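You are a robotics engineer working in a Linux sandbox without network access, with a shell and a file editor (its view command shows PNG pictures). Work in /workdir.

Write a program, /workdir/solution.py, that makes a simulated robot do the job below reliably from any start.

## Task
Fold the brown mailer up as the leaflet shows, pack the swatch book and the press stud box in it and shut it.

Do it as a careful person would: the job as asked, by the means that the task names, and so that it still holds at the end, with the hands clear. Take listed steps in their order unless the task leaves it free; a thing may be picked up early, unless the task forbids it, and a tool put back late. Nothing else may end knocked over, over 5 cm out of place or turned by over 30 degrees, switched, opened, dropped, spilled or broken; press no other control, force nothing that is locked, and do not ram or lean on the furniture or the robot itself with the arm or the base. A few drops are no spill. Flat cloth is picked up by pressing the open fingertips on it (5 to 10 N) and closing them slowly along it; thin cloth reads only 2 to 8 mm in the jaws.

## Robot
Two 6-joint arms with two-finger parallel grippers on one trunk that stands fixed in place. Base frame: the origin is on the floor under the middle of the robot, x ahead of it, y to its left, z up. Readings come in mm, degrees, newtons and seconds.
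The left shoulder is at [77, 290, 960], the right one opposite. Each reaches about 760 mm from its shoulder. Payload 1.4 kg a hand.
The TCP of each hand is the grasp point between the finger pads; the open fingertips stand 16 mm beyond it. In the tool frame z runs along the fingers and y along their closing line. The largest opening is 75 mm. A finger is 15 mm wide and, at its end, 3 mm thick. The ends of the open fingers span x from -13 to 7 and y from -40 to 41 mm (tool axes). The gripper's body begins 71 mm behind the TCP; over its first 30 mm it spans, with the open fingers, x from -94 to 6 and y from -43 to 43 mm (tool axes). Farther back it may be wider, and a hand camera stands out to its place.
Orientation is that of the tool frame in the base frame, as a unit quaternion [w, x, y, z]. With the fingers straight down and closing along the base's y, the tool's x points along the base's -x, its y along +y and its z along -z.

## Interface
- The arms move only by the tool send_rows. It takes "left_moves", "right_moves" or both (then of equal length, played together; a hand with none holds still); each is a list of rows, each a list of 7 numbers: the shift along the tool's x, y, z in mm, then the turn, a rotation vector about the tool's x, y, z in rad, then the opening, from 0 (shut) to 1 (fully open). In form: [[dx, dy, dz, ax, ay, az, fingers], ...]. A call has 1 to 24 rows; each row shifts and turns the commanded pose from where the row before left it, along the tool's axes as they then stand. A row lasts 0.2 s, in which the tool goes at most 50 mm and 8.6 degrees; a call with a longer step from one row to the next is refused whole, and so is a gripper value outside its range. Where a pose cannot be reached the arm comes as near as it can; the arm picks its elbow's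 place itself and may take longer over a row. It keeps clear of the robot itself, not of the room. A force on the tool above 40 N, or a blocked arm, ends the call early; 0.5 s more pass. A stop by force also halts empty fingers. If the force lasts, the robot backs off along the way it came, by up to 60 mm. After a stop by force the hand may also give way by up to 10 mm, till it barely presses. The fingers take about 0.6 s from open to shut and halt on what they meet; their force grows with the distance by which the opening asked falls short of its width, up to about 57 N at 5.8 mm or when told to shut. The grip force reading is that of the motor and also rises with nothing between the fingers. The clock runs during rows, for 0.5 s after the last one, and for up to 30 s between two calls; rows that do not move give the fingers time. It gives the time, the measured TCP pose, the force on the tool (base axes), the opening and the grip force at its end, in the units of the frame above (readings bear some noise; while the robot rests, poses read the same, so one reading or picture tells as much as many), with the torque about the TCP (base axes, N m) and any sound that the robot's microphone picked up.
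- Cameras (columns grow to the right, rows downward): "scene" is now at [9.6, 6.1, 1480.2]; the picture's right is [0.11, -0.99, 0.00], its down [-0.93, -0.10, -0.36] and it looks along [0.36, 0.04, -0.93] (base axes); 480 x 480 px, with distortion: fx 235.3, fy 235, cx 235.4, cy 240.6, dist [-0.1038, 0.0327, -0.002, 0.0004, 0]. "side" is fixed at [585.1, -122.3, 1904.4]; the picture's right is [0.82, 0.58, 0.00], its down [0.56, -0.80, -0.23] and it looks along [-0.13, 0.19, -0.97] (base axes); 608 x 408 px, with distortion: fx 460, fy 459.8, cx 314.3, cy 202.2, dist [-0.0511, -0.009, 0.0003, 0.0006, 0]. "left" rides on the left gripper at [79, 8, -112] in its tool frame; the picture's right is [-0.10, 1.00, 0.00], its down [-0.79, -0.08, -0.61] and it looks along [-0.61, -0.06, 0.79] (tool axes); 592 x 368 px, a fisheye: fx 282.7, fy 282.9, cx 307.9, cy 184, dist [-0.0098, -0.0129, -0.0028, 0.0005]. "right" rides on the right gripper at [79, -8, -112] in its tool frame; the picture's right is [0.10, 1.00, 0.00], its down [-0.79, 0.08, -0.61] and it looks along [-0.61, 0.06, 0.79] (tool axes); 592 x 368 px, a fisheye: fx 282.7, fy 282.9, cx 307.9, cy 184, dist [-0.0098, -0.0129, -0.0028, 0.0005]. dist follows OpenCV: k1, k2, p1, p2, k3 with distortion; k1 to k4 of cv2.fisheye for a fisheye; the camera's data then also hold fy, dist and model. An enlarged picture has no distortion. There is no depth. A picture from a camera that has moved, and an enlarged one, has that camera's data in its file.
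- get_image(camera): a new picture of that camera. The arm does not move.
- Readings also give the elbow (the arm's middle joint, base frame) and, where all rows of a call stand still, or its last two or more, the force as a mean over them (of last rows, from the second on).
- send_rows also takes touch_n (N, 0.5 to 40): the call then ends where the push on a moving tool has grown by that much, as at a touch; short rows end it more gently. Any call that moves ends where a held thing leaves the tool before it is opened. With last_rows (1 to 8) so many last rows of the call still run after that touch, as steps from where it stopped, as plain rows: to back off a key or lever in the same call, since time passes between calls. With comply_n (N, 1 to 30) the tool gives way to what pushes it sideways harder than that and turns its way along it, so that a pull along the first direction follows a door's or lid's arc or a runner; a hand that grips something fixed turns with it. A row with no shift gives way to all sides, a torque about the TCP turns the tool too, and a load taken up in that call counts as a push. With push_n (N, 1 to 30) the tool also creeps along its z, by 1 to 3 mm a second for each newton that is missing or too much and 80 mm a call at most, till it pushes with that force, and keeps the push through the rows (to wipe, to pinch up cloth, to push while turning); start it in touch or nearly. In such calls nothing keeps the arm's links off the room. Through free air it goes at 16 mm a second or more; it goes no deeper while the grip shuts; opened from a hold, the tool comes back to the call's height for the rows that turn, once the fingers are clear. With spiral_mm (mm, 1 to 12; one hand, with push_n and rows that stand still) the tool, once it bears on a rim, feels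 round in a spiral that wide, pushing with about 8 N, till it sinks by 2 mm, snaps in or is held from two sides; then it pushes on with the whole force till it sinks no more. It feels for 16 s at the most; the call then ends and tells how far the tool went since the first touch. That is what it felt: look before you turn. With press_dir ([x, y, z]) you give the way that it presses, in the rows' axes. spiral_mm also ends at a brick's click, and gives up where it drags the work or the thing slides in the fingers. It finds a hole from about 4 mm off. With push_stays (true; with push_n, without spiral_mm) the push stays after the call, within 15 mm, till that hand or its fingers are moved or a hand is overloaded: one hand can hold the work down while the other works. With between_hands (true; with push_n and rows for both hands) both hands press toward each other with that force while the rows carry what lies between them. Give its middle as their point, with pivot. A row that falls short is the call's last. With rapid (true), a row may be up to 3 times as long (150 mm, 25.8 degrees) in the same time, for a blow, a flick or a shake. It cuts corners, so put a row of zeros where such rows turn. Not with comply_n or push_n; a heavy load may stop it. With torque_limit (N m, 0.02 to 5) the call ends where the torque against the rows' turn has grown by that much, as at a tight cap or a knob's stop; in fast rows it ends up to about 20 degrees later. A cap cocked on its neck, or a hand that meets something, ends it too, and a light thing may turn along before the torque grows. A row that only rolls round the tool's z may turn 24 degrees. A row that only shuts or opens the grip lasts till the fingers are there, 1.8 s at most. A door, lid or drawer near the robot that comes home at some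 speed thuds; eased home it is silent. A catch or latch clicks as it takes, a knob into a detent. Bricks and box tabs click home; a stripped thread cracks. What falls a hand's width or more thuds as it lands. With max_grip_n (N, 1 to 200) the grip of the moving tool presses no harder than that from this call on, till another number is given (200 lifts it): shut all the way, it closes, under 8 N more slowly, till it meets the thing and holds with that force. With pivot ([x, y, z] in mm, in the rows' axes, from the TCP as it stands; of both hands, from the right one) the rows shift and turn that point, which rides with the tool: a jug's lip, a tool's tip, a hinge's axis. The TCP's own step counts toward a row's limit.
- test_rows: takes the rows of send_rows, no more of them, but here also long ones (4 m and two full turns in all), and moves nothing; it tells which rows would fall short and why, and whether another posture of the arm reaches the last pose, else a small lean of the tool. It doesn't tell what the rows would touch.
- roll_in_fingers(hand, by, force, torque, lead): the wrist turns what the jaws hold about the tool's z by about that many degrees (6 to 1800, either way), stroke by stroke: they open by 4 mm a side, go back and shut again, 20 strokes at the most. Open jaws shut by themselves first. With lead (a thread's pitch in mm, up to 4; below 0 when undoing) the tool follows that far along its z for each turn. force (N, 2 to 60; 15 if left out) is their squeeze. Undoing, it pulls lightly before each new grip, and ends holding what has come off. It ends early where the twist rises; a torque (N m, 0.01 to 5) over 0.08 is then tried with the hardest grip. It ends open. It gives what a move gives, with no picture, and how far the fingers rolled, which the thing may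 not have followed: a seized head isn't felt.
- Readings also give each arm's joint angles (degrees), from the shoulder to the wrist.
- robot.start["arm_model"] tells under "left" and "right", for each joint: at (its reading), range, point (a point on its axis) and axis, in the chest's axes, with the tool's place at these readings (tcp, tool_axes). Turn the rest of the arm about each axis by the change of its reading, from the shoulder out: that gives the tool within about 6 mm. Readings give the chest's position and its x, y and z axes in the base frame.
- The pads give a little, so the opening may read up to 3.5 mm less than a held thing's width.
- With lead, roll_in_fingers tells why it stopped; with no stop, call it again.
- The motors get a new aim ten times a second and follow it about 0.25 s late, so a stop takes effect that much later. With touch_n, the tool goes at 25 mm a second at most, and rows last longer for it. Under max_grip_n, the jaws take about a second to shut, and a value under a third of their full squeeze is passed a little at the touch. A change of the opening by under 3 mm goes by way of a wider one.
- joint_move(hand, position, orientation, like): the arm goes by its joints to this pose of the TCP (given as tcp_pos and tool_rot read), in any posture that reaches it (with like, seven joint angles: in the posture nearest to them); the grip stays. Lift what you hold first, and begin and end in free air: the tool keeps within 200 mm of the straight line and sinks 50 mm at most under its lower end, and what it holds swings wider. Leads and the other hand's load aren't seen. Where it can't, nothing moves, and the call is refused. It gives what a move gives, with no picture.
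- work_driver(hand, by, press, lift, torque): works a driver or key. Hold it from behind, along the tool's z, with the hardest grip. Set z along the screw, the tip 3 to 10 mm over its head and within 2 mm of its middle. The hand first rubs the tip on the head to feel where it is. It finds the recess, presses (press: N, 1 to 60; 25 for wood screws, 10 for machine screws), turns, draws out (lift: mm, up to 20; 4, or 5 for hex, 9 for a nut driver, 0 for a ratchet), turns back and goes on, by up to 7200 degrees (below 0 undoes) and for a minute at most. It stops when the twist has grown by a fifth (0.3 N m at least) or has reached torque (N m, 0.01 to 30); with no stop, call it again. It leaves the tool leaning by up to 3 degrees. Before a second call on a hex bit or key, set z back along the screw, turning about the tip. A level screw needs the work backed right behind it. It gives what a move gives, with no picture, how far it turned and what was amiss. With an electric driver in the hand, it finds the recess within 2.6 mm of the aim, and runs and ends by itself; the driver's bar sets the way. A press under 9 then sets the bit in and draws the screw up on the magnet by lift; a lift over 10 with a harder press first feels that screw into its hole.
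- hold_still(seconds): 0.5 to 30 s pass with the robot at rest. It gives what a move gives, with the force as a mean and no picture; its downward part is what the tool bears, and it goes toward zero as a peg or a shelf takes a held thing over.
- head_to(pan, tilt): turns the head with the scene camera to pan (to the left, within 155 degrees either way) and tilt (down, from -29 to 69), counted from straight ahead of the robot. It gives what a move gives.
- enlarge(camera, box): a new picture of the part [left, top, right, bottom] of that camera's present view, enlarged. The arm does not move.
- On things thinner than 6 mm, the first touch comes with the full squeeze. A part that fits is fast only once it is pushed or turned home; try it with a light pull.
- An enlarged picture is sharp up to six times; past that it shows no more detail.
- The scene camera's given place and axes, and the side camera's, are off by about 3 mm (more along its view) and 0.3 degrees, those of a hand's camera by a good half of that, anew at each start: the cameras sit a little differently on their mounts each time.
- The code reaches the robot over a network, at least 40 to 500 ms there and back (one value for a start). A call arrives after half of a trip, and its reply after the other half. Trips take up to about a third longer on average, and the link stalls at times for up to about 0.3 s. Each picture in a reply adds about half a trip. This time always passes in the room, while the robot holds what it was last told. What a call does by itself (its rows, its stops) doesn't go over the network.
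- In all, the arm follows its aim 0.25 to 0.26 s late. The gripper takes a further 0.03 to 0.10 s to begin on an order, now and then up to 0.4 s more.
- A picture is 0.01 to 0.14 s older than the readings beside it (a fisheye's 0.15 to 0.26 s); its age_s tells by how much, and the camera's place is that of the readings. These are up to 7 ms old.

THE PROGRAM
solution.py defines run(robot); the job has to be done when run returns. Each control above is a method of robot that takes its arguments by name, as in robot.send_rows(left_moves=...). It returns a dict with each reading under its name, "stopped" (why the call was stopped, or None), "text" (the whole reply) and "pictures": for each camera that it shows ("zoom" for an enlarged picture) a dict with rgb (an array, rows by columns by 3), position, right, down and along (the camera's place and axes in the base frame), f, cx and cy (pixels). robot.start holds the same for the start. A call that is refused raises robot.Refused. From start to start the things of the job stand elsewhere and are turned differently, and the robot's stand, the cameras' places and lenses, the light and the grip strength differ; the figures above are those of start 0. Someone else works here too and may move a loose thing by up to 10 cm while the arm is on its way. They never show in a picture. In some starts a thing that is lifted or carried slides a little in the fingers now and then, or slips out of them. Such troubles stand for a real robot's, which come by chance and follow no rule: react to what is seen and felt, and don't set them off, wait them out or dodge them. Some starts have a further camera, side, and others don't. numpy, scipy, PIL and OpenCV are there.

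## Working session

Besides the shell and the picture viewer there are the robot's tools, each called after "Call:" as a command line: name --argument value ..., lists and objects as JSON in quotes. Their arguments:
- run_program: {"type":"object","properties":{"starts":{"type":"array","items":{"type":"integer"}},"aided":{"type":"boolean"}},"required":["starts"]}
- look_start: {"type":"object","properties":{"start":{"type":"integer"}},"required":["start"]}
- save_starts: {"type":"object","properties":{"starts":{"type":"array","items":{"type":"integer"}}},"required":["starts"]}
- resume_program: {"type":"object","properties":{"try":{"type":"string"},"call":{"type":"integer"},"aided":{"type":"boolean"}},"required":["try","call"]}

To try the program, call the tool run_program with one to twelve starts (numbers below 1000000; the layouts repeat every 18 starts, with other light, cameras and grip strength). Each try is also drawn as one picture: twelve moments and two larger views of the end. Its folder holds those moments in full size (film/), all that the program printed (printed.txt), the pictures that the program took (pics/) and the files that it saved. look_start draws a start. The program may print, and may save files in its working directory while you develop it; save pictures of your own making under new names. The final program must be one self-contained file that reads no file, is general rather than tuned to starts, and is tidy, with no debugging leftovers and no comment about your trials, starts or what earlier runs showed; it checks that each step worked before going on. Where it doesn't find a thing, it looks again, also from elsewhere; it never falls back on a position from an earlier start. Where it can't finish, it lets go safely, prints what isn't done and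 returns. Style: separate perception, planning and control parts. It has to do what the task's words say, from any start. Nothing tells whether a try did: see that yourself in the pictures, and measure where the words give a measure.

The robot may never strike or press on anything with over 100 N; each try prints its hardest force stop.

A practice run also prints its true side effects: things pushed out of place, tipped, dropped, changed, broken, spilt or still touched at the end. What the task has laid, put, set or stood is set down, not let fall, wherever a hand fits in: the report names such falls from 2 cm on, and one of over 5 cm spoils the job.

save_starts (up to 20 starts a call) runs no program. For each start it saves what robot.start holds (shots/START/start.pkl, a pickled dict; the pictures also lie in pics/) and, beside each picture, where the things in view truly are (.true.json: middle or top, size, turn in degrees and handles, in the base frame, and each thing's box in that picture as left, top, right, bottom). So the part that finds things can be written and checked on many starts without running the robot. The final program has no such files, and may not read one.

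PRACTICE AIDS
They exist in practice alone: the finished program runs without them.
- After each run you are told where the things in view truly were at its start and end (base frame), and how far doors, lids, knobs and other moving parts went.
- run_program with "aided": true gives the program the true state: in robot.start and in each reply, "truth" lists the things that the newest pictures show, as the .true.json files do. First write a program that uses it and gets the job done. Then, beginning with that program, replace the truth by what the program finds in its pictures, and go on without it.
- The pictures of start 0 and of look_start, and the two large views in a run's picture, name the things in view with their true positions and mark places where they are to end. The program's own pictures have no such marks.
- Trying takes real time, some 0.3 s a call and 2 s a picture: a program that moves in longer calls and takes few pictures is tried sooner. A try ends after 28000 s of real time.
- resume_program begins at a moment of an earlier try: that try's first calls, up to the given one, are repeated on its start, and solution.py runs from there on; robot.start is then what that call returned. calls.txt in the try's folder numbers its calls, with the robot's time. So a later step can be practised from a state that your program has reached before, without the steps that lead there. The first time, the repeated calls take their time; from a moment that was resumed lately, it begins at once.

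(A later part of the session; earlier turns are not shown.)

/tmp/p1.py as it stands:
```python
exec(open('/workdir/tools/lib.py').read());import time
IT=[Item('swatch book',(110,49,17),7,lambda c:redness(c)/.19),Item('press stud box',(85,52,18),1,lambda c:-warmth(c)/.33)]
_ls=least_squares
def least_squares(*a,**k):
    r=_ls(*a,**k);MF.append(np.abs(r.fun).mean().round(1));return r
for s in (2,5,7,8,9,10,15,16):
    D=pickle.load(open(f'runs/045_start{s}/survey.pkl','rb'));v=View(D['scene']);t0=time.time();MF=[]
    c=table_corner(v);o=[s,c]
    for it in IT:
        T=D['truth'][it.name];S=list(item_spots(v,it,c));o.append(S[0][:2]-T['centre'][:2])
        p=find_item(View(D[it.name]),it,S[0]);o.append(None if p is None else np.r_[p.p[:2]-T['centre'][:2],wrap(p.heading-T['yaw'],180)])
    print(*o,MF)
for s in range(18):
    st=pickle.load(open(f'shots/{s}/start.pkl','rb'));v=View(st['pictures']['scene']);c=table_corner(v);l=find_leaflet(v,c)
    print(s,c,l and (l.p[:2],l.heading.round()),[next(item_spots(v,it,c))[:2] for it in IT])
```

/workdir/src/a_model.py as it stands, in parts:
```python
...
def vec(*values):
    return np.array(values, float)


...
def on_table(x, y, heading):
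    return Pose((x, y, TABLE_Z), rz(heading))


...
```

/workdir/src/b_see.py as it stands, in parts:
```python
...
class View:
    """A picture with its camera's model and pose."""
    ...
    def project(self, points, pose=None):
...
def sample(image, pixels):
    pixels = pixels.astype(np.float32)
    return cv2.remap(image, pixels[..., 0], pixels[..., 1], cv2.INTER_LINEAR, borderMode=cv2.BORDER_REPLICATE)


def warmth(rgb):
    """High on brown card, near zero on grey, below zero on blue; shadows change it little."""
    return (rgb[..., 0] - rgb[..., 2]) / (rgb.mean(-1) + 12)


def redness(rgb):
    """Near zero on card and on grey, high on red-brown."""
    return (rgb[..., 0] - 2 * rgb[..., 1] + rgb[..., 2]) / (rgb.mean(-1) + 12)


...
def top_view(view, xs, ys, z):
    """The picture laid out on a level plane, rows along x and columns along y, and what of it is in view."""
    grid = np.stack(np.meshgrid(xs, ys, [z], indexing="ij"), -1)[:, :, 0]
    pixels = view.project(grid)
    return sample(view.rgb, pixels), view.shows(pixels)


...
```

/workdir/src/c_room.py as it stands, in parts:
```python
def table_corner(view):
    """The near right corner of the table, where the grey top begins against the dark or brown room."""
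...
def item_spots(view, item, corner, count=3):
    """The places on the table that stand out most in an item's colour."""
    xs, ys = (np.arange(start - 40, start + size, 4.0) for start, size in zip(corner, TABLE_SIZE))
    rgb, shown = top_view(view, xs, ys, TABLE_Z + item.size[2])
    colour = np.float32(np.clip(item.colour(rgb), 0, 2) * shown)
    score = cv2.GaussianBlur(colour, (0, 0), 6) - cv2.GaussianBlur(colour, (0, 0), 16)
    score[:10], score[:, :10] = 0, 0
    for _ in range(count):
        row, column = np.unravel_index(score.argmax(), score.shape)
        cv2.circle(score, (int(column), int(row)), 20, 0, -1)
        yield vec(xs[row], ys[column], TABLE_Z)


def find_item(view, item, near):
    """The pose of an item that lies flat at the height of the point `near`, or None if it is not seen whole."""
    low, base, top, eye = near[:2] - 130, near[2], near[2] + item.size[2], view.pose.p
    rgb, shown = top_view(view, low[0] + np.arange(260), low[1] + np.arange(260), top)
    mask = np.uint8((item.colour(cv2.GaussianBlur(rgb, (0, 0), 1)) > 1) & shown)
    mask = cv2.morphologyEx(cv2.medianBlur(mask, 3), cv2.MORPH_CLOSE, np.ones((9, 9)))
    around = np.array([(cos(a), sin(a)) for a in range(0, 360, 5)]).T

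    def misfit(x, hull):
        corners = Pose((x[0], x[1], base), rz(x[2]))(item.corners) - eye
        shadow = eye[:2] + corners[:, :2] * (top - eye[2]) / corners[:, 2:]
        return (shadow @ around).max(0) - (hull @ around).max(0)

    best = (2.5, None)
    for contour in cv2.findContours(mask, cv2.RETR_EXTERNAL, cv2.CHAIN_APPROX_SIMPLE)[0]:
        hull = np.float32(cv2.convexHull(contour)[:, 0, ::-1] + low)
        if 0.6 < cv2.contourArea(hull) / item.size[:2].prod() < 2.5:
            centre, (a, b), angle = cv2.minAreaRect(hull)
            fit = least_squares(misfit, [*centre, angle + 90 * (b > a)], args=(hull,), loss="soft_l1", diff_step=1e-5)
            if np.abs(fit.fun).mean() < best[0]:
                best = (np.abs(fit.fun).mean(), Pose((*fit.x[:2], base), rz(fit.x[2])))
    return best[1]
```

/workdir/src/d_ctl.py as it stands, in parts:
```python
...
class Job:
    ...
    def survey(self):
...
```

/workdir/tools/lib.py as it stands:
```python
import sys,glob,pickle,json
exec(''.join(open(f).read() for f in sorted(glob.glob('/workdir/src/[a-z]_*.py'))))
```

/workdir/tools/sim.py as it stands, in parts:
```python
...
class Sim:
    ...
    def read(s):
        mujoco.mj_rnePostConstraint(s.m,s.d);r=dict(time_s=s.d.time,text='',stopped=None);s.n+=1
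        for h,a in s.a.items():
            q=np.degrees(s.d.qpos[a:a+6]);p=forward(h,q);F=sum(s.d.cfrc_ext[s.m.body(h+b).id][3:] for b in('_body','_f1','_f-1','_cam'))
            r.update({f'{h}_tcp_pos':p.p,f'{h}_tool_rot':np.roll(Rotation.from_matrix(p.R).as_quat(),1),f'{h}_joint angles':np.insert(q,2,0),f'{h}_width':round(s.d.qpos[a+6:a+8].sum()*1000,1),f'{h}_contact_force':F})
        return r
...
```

```bash
cd /workdir && python3 - <<'EOF'
s=open('src/c_room.py').read()
s=s.replace('''    mask = np.uint8((item.colour(cv2.GaussianBlur(rgb, (0, 0), 1)) > 1) & shown)
''','''    colour = item.colour(cv2.GaussianBlur(rgb, (0, 0), 1))
    mask = np.uint8((colour > np.clip(np.median(colour), -0.4, 0.4) + 1) & shown)
''').replace('''        return (shadow @ around).max(0) - (hull @ around).max(0)
''','''        swell = (hull @ around).max(0) - (shadow @ around).max(0)
        return swell - np.clip(swell.mean(), -1, 2)
''').replace("best = (2.5, None)","best = (1.8, None)").replace('''    colour = np.float32(np.clip(item.colour(rgb), 0, 2) * shown)
''','''    colour = np.float32(np.clip(item.colour(rgb) - np.median(item.colour(rgb)), 0, 2) * shown)
''')
open('src/c_room.py','w').write(s)
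EOF
sed -i 's#redness(c)/.19#redness(c)/.16#; s#/.33#/.4#' /tmp/p1.py; python3 /tmp/p1.py 2>&1| head -8; python3 -c "
exec(open('tools/lib.py').read())
for s in (2,5,7,8,9,10,15,16):
    D=pickle.load(open(f'runs/045_start{s}/survey.pkl','rb'));T=D['truth'];o=[]
    for n,P in(('swatch book',[(0,20,17),(-48,0,17),(0,45,0)]),('press stud box',[(0,24,18),(0,45,0)])):
        v=View(D[n]);c=sample(cv2.GaussianBlur(v.rgb,(0,0),1),v.project(on_table(*T[n]['centre'][:2],T[n]['yaw'])(P))[None])[0];o+=[(100*redness(c)).round(),(100*warmth(c)).round()]
    v=View(D['table']);c=sample(cv2.GaussianBlur(v.rgb,(0,0),2),v.project(vec(*T['brown mailer']['centre']))[None,None])[0];print(s,*o,(100*redness(c)).round(),(100*warmth(c)).round())
"
```

```text
2 [ 302. -310.] [  7. -31.] [ 4.7 -1.3  0.6] [-22.  11.] [ 1.6 -1.  -0.6] [0.5, 1.2]
5 [ 354. -318.] [-14. -30.] [ 5.8 -2.  -0.2] [-20.   2.] [ 7.6 -4.4 -0.5] [0.3, 0.9]
7 [ 302. -514.] [ 21. -17.] [3.4 2.6 0.3] [-29.  20.] [ 5.3 -2.4  0.8] [0.3, 0.7]
8 [ 202. -306.] [-27.  17.] [-3.3 12.1  0.4] [-27.  28.] [-0.8  4.6 -0.6] [0.6, 0.5]
9 [ 202. -410.] [13. 22.] [-2.6 -3.7  0.7] [-19.  28.] [-2.7 -2.6 -1.1] [0.5, 0.9]
10 [ 202. -466.] [ -9. -29.] [-1.2 -2.1  0.4] [-32.  11.] [ 1.  -3.6 -0.2] [0.2, 0.7]
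15 [ 210. -306.] [-1. 31.] [ 3.3  1.7 -0.1] [-23.   2.] [ 2.4  1.2 -0.4] [0.6, 0.7]
16 [ 206. -414.] [-8. 27.] [ 3.1  0.  -0.1] [-22.  14.] [-0.2 -1.8 -0.6] [0.5, 0.8]
2 [ 19. -15.  -0.] [73. 61. -0.] [21. -1.] [-62.   1.] [-2.] [41.]
5 [23. 24. -3.] [42. 83.  6.] [17.  1.] [-49.   6.] [-3.] [44.]
7 [23. 13.  3.] [67. 77.  4.] [20.  2.] [-64.   6.] [-0.] [43.]
8 [-1. 17. 15.] [ 2. 77. 74.] [18. -2.] [-71.  -3.] [-7.] [36.]
9 [18. 17. -4.] [84. 79.  4.] [11. -1.] [-41.   4.] [-3.] [44.]
10 [ 22. -19.  -0.] [80. 65.  3.] [17.  0.] [-57.   4.] [-2.] [42.]
15 [21.  9.  1.] [78. 80.  7.] [19.  1.] [-54.   6.] [3.] [47.]
16 [22. 23. -1.] [82. 89. 11.] [16.  0.] [-56.   9.] [-2.] [48.]
```

```bash
cd /workdir && grep -l -E "clamp_wall|fold_tuck" exp/*.py | xargs tail -n 12; python3 -c "
import json
for s in (2,8):
  for t in json.load(open(f'shots/{s}/pics/000_scene.true.json')):
    if 'mailer' not in t['name']: print(s,{k:v for k,v in t.items() if k!='box'})
" 2>&1 | cut -c1-220; sed 's/  */ /g' runs/032*/out.txt | cut -c1-170 | head -70
```

```text
def experiment(job):
    rig=job.rig;L,R=rig.arms;LID=dict(lid=(-20,25))
    hold_load(job,R);fold_wing(job,L);leave_load(job,R);hold_load(job,L);track(job,**LID,Lw=(50,100));fold_wing(job,R);leave_load(job,L);rails(job,L);track(job,**LID,Rw=(50,100));checkpoint(job,'W')
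    fold_tuck(job,R);unrails(job,L);track(job,**LID,tuck=(20,80));checkpoint(job,'T')
    fence(job,R);track(job,**LID,tuck=(20,80));shut_lid(job,L)
Traceback (most recent call last):
  File "<string>", line 5, in <module>
    if 'mailer' not in t['name']: print(s,{k:v for k,v in t.items() if k!='box'})
                       ~^^^^^^^^
TypeError: string indices must be integers, not 'str'
 r ear tip [ -86.4 -149. 32.4] err [-2.4 -0.9 -1.7] F [ 1. 3.1 -1.1] w 0.0
 r pinch tip [-102.1 -120. 16.3] err [ 1.9 -1.1 0.2] F [-0.5 0.2 0.1] w 2.0
 r up tip [ -87.8 -119.9 38. ] err [ 1.6 -1. 0.2] F [2.3 0.1 0.2] w 2.0
[73] up box d[-3. 2. 1.] a0 t0 F=32 Rfe=38
[79] flat box d[-3. 2. 1.] a0 t0 F=6
 r F tip [-20.7 -45.9 35.4] err [ 3.7 -0.9 0.5] F [ 3.5 0.8 -6.2] w 0.0
[86] F140 box d[-1. 1. 1.] a1 t0 F=140 Lfe=-10 Rfe=-11 Rt=1
[93] track [397.1 -3.5] 2.12 [ 0. -1. 0.] 0.84/377 F=67(83)
== CK F call 93 t 200.5
 r ear tip [ 81.3 -130.6 27.1] err [ 4.3 17.8 -6.5] F [-1.8 -0. 0. ] w 0.0
 r pinch tip [ 101.6 -121.4 17.7] err [-2.4 -2.5 1.5] F [ 2.3 0.5 -1.3] w 2.0
 r up tip [ 83.3 -122. 41.7] err [-0.7 -3.1 0. ] F [-2.1 2.2 1.3] w 2.0
[105] up box d[-3. 3. 1.] a-0 t0 B=40 F=83 Lfe=-1 Rbe=38 Rfe=-2 Rt=1
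[111] flat box d[-3. 3. 1.] a-0 t0 B=6 F=83 Lfe=-1 Rfe=-2 Rt=1
[117] track [397. -3.] 1.81 [ 0. -0. -0.] 0.85/534 F=67(83) B=12 Rbe=1(7)
== CK B0 call 117 t 250.3
 r B tip [-88.2 -44.1 115.8] err [ 4.1 -2.1 -0.7] F [-0.9 1.5 -1.6] w 0.0
[124] B140 box d[-3. 2. 2.] a0 t0 F=83 Lbe=-3 Rfe=-2 Rw=1 lid=13 tuck=1
 r B tip [-89.7 -43.4 115.1] err [ 2.7 -1.4 -1.5] F [-1. 1.2 -1.4] w 0.0
[126] B140 box d[-3. 2. 2.] a0 t0 F=83 Lbe=-5 Rfe=-2 Rw=1 lid=12 tuck=1
[128] track [396.9 -3. ] 1.84 [ 0. 0. -0.] 0.80/552 F=67(83) B=81
== CK B call 128 t 292.1
 r ear tip [ 39.6 -72.8 32.3] err [ 5.1 -1.6 1.1] F [ 1.1 0.9 -0.7] w 0.0
[138] ear box d[-3. 2. 1.] a0 t0 B=73 F=83 Lbe=-1 Rbe=140 Rfe=-2 Ri=1 Rt=1 Rw=1 lid=1
 r ear tip [-43.7 -72.3 35.7] err [-1.4 -1.1 -0.4] F [-0.8 0.4 0.4] w 0.0
[143] ear box d[-3. 2. 1.] a0 t0 B=73 F=72 Lbe=-1 Rbe=76 Rfe=148 Ri=1 Rt=1 lid=1
[152] track [396.5 -2.5] 1.89 [-0. 0. -0.] 0.83/407 F=67(72) B=73 Rfe=80 Rbe=80(76)
 l ear tip [42.8 73.4 36.2] err [4. 2.2 2. ] F [ 1.3 -0.8 -0.2] w 0.0
[156] ear box d[-2. 2. 1.] a0 t0 B=72 F=72 Lbe=140 Rbe=76 Rfe=80
 l ear tip [-43. 73.1 37.5] err [-0.8 1.9 1.4] F [-1.3 -0.3 0.3] w 0.0
[161] ear box d[-2. 2. 1.] a0 t0 B=72 F=71 Lbe=76 Lfe=146 Rbe=76 Rfe=80 Rt=1
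[163] track [396.5 -2.4] 1.81 [-0. 1. -0.] 0.87/444 F=67(71) B=72 Lfe=80 Lbe=78(76) Rfe=81 Rbe=80(76)
== CK E call 163 t 373.7
 l touch tip [ -1.2 247.8 2.3] err [-3.2 0.9 0.7] F [ 1.6 -4. -3.4] w 59.6
 l outer tip [ 0.5 148.7 100.2] err [0.5 2.5 1.6] F [-0.4 -1.1 0.8] w 59.8
[169] outer box d[-2. 1. 1.] a0 t0 B=72 F=71 Lbe=79 Lfe=79 Li=7 Lo=63 Lt=8 Rbe=76 Rfe=80
[173] track [396.7 -2.5] 1.78 [-0. 1. -0.] 0.90/627 F=69 B=72 Lfe=80 Lbe=75 Lo=28 Rfe=80 Rbe=79(76)
== CK O call 173 t 399.6
e 38
 r up tip [ 2.3 -78.5 59.8] err [ 2.3 -5.7 1. ] F [ 1.4 3.2 -15.7] w 31.2
[178] track [397.1 -2.5] 1.85 [ 0. 0. -0.] 0.94/518 F=87 B=83 Lfe=80 Lbe=75 Lo=27 Rfe=81 Rbe=79(77)
 r up tip [ 0.6 -77.8 57.2] err [ 2.4 -4.9 1. ] F [ 1.8 2.9 -14.3] w 24.2
[180] track [397. 0.8] 2.02 [0. 4. 0.] 0.79/529 F=68(89) B=85 Lfe=80 Lbe=75 Lo=24(20) Rfe=82 Rbe=79
[182] track [397.4 -1.9] 1.99 [ 1. 0. -0.] 0.86/548 F=67(83) B=80 Lfe=80 Lbe=75 Lo=23 Lt=-3(1) Rfe=83(80) Rbe=79(76)
Traceback (most recent call last):
 File "solution.py", line 1093, in run
 experiment(job)
 ~~~~~~~~~~^^^^^
 File "solution.py", line 1112, in experiment
 press_ears(job,R);checkpoint(job,'P')
 ~~~~~~~~~~^^^^^^^
 File "solution.py", line 982, in press_ears
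 raise Failure('ears')
<run_path>.Failure: ears
```

```bash
cd /workdir && for r in 033 034 035 038; do sed 's/  */ /g' runs/$r*/out.txt | cut -c1-190 | grep -v "^ [lr] "; done; sed -n '/^STATE=/,$p' runs/035*/solution.py 2>/dev/null | tail -n +2 | cut -c1-300; ls runs/035*| head -20; python3 -c "
import json
for s in (2,8):
  J=json.load(open(f'shots/{s}/pics/000_scene.true.json'));print(list(J))
  for t in J['things']:
    if 'mailer' not in t['name']: print(s,{k:v for k,v in t.items() if k!='box'})
" 2>&1 | cut -c1-220
```

```text
[174] track [396.6 -2.6] 1.83 [-0. 0. -0.] 0.90/625 F=72 B=72 Lfe=79 Lbe=75 Lo=28 Rfe=79 Rbe=79(76)
e 38
[179] track [397.2 -2.5] 1.92 [ 0. 0. -0.] 0.92/527 F=84 B=83 Lfe=79 Lbe=75 Lo=28 Rfe=80 Rbe=79(76)
[181] track [397.1 -2.4] 2.02 [0. 1. 0.] 0.87/542 F=88 B=87 Lfe=79 Lbe=75 Lo=25(22) Rfe=81 Rbe=79(77)
== CK P call 181 t 415.2
[187] t90 box d[-3. 2. 1.] a-0 t0 F=88 Lbe=90 Lfe=90 Li=11 Lo=90 Lt=84 Rbe=81 Rfe=86 Rt=1 Rw=1
 # 188 send_rows stopped in row 16 (left hand): the held thing left the tool; the commanded pose is now the measured one {'stopped in row 16 (left hand)': 'the held thing left the tool; the 
ob,Wk,*[roll_aim(90,90,i,(0,0,-3),r=ip(i,40,36,70,42,90,46),off=0,roll=ip(i,30,15,80,0)) for i in range(10,71,10)],speed=5,rest=3);where(job,Wk,'i');peek(job,'i70',P,130,'scene');peek(job,'h
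 ~~^^^^^^^^^^^^^^^^^^^^^^^^^^^^^^^^^^^^^^^^^^^^^^^^^^^^^^^^^^^^^^^^^^^^^^^^^^^^^^^^^^^^^^^^^^^^^^^^^^^^^^^^^^^^^^^^^^^^^^^^^^^^^^^^^^^^
 File "solution.py", line 1013, in go
 def go(job,arm,*aims,**k): job.rig.move({arm:[placed(job,arm,a) for a in aims]},**k)
 ~~~~~~~~~~~~^^^^^^^^^^^^^^^^^^^^^^^^^^^^^^^^^^^^^^^^^^^^^
 File "solution.py", line 848, in move
 self.play(paths, rest)
 ~~~~~~~~~^^^^^^^^^^^^^
 File "solution.py", line 834, in play
 raise Failure(f"a move was stopped: {reply['stopped']}")
<run_path>.Failure: a move was stopped: stopped in row 16 (left hand): the held thing left the tool; the commanded pose is now the measured one

[187] t90 box d[-3. 2. 1.] a-0 t0 F=88 Lbe=90 Lfe=90 Li=11 Lo=90 Lt=84 Rbe=81 Rfe=85 Rt=1 Rw=1
[189] i70 box d[-3. 2. 1.] a-0 t0 B=86 F=88 Lbe=89 Lfe=90 Li=63 Lo=89 Lt=98 Rbe=81 Rfe=86 Rt=1 Rw=1
[190] h box d[-3. 2. 1.] a-0 t0 B=86 F=88 Lbe=89 Lfe=90 Li=63 Lo=89 Lt=98 Rbe=81 Rfe=86 Rt=1 Rw=1
 # 191 send_rows stopped in row 6 (left hand): the held thing left the tool; the commanded pose is now the measured one {'stopped in row 6 (left hand)': 'the held thing left the tool; the co
 # 192 send_rows None {'heard': 'click, click'} []
[193] pinch box d[-3. 2. 1.] a-0 t0 B=86 F=89 Lbe=90 Lfe=90 Li=98 Lo=90 Lt=83 Rbe=73 Rfe=78 Rw=1
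[197] end box d[-3. 2. 2.] a-0 t0 B=86 F=89 Lo=90 Lt=83 Rbe=72 Rfe=78 Rw=1
[199] track [397.4 -1.8] 2.35 [ 1. 0. -1.] 0.90/471 F=88 B=86 Lfe=90 Lbe=90 Lo=89 Lt=90(83) Li=90 Rfe=78 Rbe=79(73)
== CK L call 199 t 450.9
[211] outer box d[-3. 4. 3.] a-0 t1 F=87 Lbe=90 Lfe=90 Li=97 Lo=90 Lt=84 Rbe=85 Rfe=86 Ri=7 Ro=62 Rt=8 Rw=1
[213] track [397.8 0.2] 2.27 [1. 0. 0.] 0.88/400 F=89 B=85 Lfe=90 Lbe=90 Lo=89 Lt=90(84) Li=90(97) Rfe=80 Rbe=80(76) Ro=28
[219] t90 box d[-3. 2. 1.] a-0 t0 F=87 Lbe=90 Lfe=90 Li=97 Lo=90 Lt=84 Rbe=90 Rfe=90 Ri=11 Ro=90 Rt=83 Rw=1
[221] i70 box d[-3. 2. 1.] a-0 t0 B=84 F=87 Lbe=90 Lfe=90 Li=97 Lo=90 Lt=84 Rbe=90 Rfe=90 Ri=70 Ro=90 Rt=91
[222] h box d[-3. 2. 1.] a-0 t0 B=84 F=87 Lbe=90 Lfe=90 Li=97 Lo=90 Lt=84 Rfe=90 Ri=70 Ro=90 Rt=91 Rw=1
 # 223 send_rows stopped in row 6 (right hand): the held thing left the tool; the commanded pose is now the measured one {'stopped in row 6 (right hand)': 'the held thing left the tool; the 
[225] pinch box d[-2. 3. 1.] a1 t0 B=84 F=87 Lbe=90 Lfe=90 Li=97 Lo=90 Lt=84 Rfe=90 Ri=110 Ro=90 Rt=70
[230] end box d[-2. 3. 1.] a1 t0 B=84 F=87 Lbe=90 Lfe=90 Li=96 Lo=90 Lt=84 Ro=90 Rt=70 Rw=1
[235] track [399.2 0.8] 2.41 [ 0. -0. -1.] 0.96/520 F=86 B=85 Lfe=90 Lbe=90 Lo=89 Lt=90(84) Li=90(96) Rfe=90 Rbe=90 Ro=90 Rt=90(70) Ri=89(109)
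== CK R call 235 t 523.1
[240] light box d[-2. 3. 1.] a1 t0 B=84 F=87 Lo=90 Lt=84 Rbe=90 Rfe=90 Ri=110 Ro=90 Rt=70 Rw=1
[242] stroke box d[-0. 4. 1.] a1 t0 B=84 F=87 Lo=90 Lt=84 Rbe=90 Rfe=90 Ri=103 Ro=90 Rt=78 Rw=1
 # 243 send_rows None {'heard': 'click, click'} []
[244] stroke box d[-0. 4. 1.] a1 t0 B=84 F=87 Lo=90 Lt=84 Rbe=90 Rfe=90 Ri=100 Ro=90 Rt=80 Rw=1
[246] stroke box d[-0. 4. 1.] a1 t0 B=84 F=87 Lo=90 Lt=84 Rbe=90 Rfe=90 Ri=100 Ro=90 Rt=80 Rw=1
[247] hh box d[-0. 4. 1.] a1 t0 B=84 F=87 Lo=90 Lt=84 Rbe=90 Rfe=90 Ri=100 Ro=90 Rt=80 Rw=1
[252] track [401.7 1.8] 2.47 [ 1. -0. -1.] 0.93/520 F=86 B=86 Lfe=90 Lbe=90 Lo=88 Lt=90(84) Li=90(96) Rfe=90 Rbe=90 Ro=89 Rt=90(80) Ri=90(99)
== CK R call 252 t 545.2
def experiment(job):
    rig=job.rig;L,R=rig.arms;FB=dict(F=(55,95),B=(55,95))
    sw(job,R,A((0,230,120),tool_axes(80,10,-90)));clamp_wall(job,L);walk_under(job,R);track(job,Ro=(0,50))
    roll_over(job,R);unclamp(job,L)
    ANG.update({LONG[k]:90 for k in 'Ro Rt Ri Rfe Rbe'.split()});track(job,**FB);checkpoint(job,'R')
    W(job,L);W(job,R)
calls.txt
ck_R.pkl
film
film.png
log.pkl
out.txt
pics
pk_211_outer.jpg
pk_213_track.jpg
pk_219_t90.jpg
pk_221_i70.jpg
pk_222_h.jpg
pk_225_pinch.jpg
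pk_230_end.jpg
pk_235_track.jpg
printed.txt
solution.py
['time_s', 'things']
2 {'name': 'swatch book', 'centre': [391.0, 497.0, 748.0], 'size': [110.0, 49.0, 17.0], 'yaw': 119.0, 'tilt': 0, 'foot_top_z': [740.0, 757.0]}
2 {'name': 'press stud box', 'centre': [476.0, -161.0, 749.0], 'size': [85.0, 52.0, 18.0], 'yaw': 99.0, 'tilt': 0, 'foot_top_z': [740.0, 758.0]}
['time_s', 'things']
8 {'name': 'swatch book', 'centre': [357.0, 505.0, 748.0], 'size': [110.0, 49.0, 17.0], 'yaw': -29.0, 'tilt': 0, 'foot_top_z': [740.0, 757.0]}
8 {'name': 'press stud box', 'centre': [373.0, -166.0, 749.0], 'size': [85.0, 52.0, 18.0], 'yaw': -59.0, 'tilt': 0, 'foot_top_z': [740.0, 758.0]}
```

```bash
cd /workdir && python3 -c "
exec(open('tools/lib.py').read())
for s in (2,5,8,15):
  P=pickle.load(open(f'shots/{s}/start.pkl','rb'))['pictures']
  if 'side' not in P: continue
  a,b=View(P['scene']),View(P['side']);c=table_corner(a);R=[]
  for z in range(600,1100,10):
    xs,ys=c[0]+np.arange(200,500,4.),c[1]-np.arange(100,300,4.)
    A_,m=top_view(a,xs,ys,z);B_,n=top_view(b,xs,ys,z);k=m&n
    if k.sum()>500: R.append((round(np.corrcoef(A_[k].ravel(),B_[k].ravel())[0,1],2),z))
  print(s,c,sorted(R)[-3:]);z=sorted(R)[-1][1]
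  im=top_view(a,np.arange(1000,200,-2.),np.arange(-200,-800,-2.),z)[0];im[::50]=255;im[:,::50]=255;cv2.imwrite('pics/m.png',np.clip(im[...,::-1]*1.5,0,255))
"
```

```text
2 [ 302. -306.] []Traceback (most recent call last):
  File "<string>", line 11, in <module>
    print(s,c,sorted(R)[-3:]);z=sorted(R)[-1][1]
                                ~~~~~~~~~^^^^
IndexError: list index out of range
```

View /workdir/pics/m.png

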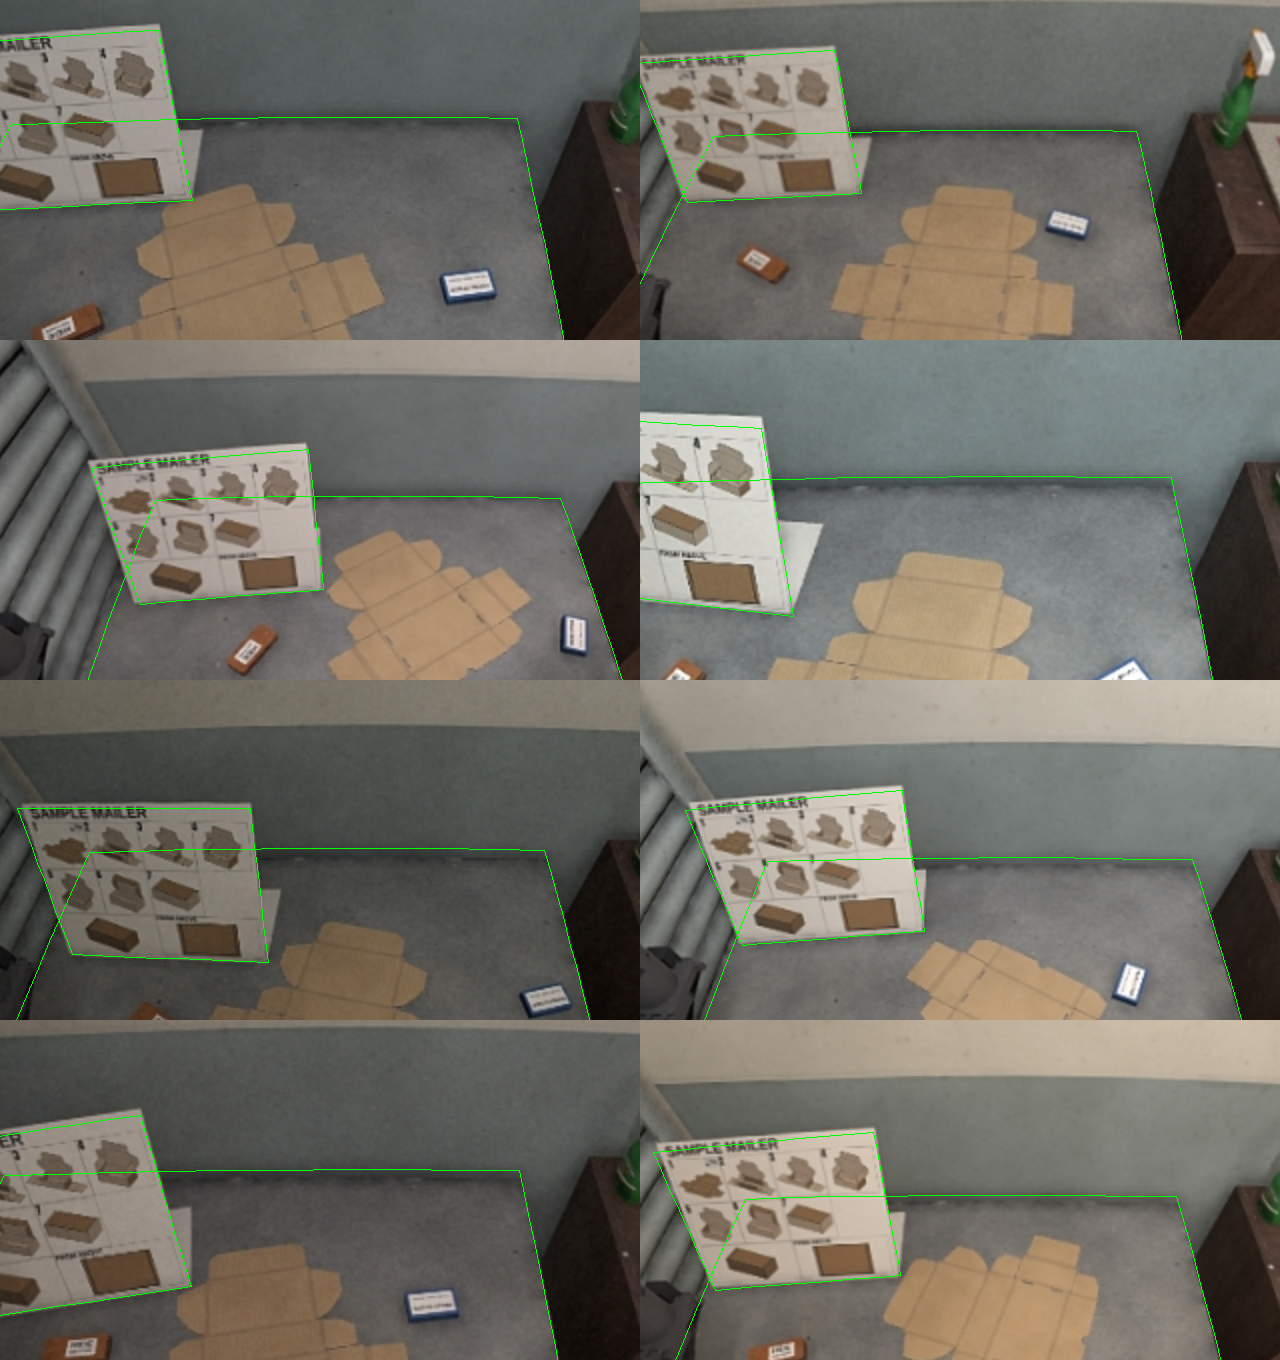

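```bash
cd /workdir && cat src/c_room.py | head -20
grep -n "def \|^class " tools/sim.py | head -40; cat /tmp/s7.py | head -30
```

```text
def table_corner(view):
    """The near right corner of the table, where the grey top begins against the dark or brown room."""
    xs, ys = np.arange(176, 800, 4.0), np.arange(-720, 420, 4.0)
    rgb, _ = top_view(view, xs, ys, TABLE_Z)
    grey = np.log(rgb[..., 2] + 15) - np.clip(warmth(rgb), 0, None)
    ahead = np.percentile((grey[5:] - grey[:-5])[:, ys > -260], 75, axis=1)
    front = xs[np.convolve(ahead, np.ones(5), "same").argmax()] + 10 if ahead.max() > 0.45 else xs[0] + 20
    aside = np.median((grey[:, 5:] - grey[:, :-5])[xs > front + 30], axis=0)
    return vec(front, ys[np.convolve(aside, np.ones(5), "same")[ys[:-5] < -150].argmax()] + 10)


def find_leaflet(view, corner):
    """The pose of the leaflet stand's near right foot corner, or None if no white board stands on the table."""
    foot = np.array([(0, y, 0) for y in range(10, 250, 20)], float)
    edge = np.linspace(0.04, 0.96, 12)[:, None] * LEAFLET[4]
    inside, outside = np.r_[foot + (3, 0, 6), edge + 5 * EY], np.r_[foot - 7 * EX, edge - 5 * EY]
    light = np.log(cv2.GaussianBlur(view.rgb[..., 2], (0, 0), 0.7) + 15)
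    places = np.array([(*corner + (x, y), TABLE_Z) for x in range(150, 480, 4) for y in range(300, 900, 4)])
    best = (0.15, None)
    for heading in np.arange(-20, 21, 2.5):
8:def xml(mu=.4,soft=.004,fmu=.65):
10:    def mesh(P,extra): M.append(f'<mesh name="m{len(M)}" vertex="{S(P)}"/>');return f'<geom type="mesh" mesh="m{len(M)-1}" {extra}/>'
11:    def box(a,b,extra): a,b=vec(*a),vec(*b);return f'<geom type="box" pos="{S((a+b)/2)}" size="{S(abs(b-a)/2)}" {extra}/>'
13:    def panel(n):
27:    def arm(h):
47:class Sim:
49:    def __init__(s,box,mx={},ang={},**k):
64:    def put(s,h,pose,g):
66:    def angles(s): return dict(zip(SHORT.values(),np.degrees(s.d.qpos[s.qa])))
67:    def box(s): return Pose(s.d.qpos[:3]*1000,s.d.xmat[1].reshape(3,3).copy())
68:    def step(s,T,goal={}):
82:    def read(s):
89:    def joint_move(s,hand,position,orientation,like): s.cmd[hand]=Pose(position,Rotation.from_quat(np.roll(orientation,-1)).as_matrix());return s.read()
90:    def hold_still(s,seconds): s.step(seconds);return s.read()
91:    def send_rows(s,max_grip_n=None,**k):
100:    def line(s): return ' '.join(f'{k}={v:.0f}' for k,v in s.angles().items() if abs(v)>1.5 and(not ONLY or k in ONLY))
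101:    def render(s,pt,dist,az,el,px=330):
115:def peek(job,label,pt=(30,0,30),half=170,cam='side'):
120:def track(job,**k):
124:def where(*a):
126:def checkpoint(job,name): pass
127:def new_job(mx={},ang={},box=(395,-2,0),err=0,seed=0,**k):
133:def locked_job(mx={},ang={},load=.08,**k):
138:def show(cols=4):
141:def _cf2(s,a): MARGIN[0]=min(MARGIN[0],s.errors.joints(a.pose)[1]);return _cf(s,a)
exec(open('/workdir/tools/sim.py').read())
import sys
ONLY='lid tuck'.split();where=lambda *a:0;_pk=peek;B=[];say=lambda *a:B.append(a)
def peek(j,l,*a,**k):
    if l in('arc129','arc143','arc149','arc153','in','in2','off'): s=j.rig.robot;A_=s.angles();print(f"{A_['B']+A_['lid']:.0f}/{A_['tuck']:.0f}",end=' ' if l!='off' else f' {s.box().minus(j.box)[[0,1,5]].round()} n{sum(b[0] for b in B)} b{B[-3][2][::2].round()} e{B[-3][1][::2].round()}\n')
for G in map(int,sys.argv[1:]):
  for fmu,k,seed in((.5,1.2,0),(.12,1.2,0),(.5,1.7,1),(.12,1.7,2),(.25,1.2,3),(.25,1.5,4)):
    job=locked_job(dict(Lw=140,Rw=140,tuck=86),dict(B=90,F=86.5),fmu=fmu,err=2*(seed>0),seed=seed);L,R=job.rig.arms;s=job.rig.robot;s.Mp[s.names.index('lid')]*=k;s.Mp[s.names.index('tuck')]*=1.12
    s.m.geom_friction[[g for g in range(s.m.ngeom) if s.m.body(s.m.geom_bodyid[g]).name.startswith('right_')],0]=.65;B.clear()
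    print(G,fmu,k,L.errors.params[6:9:2].round(),end=' ');fence(job,R);track(job);shut_lid(job,L,G=G)
```

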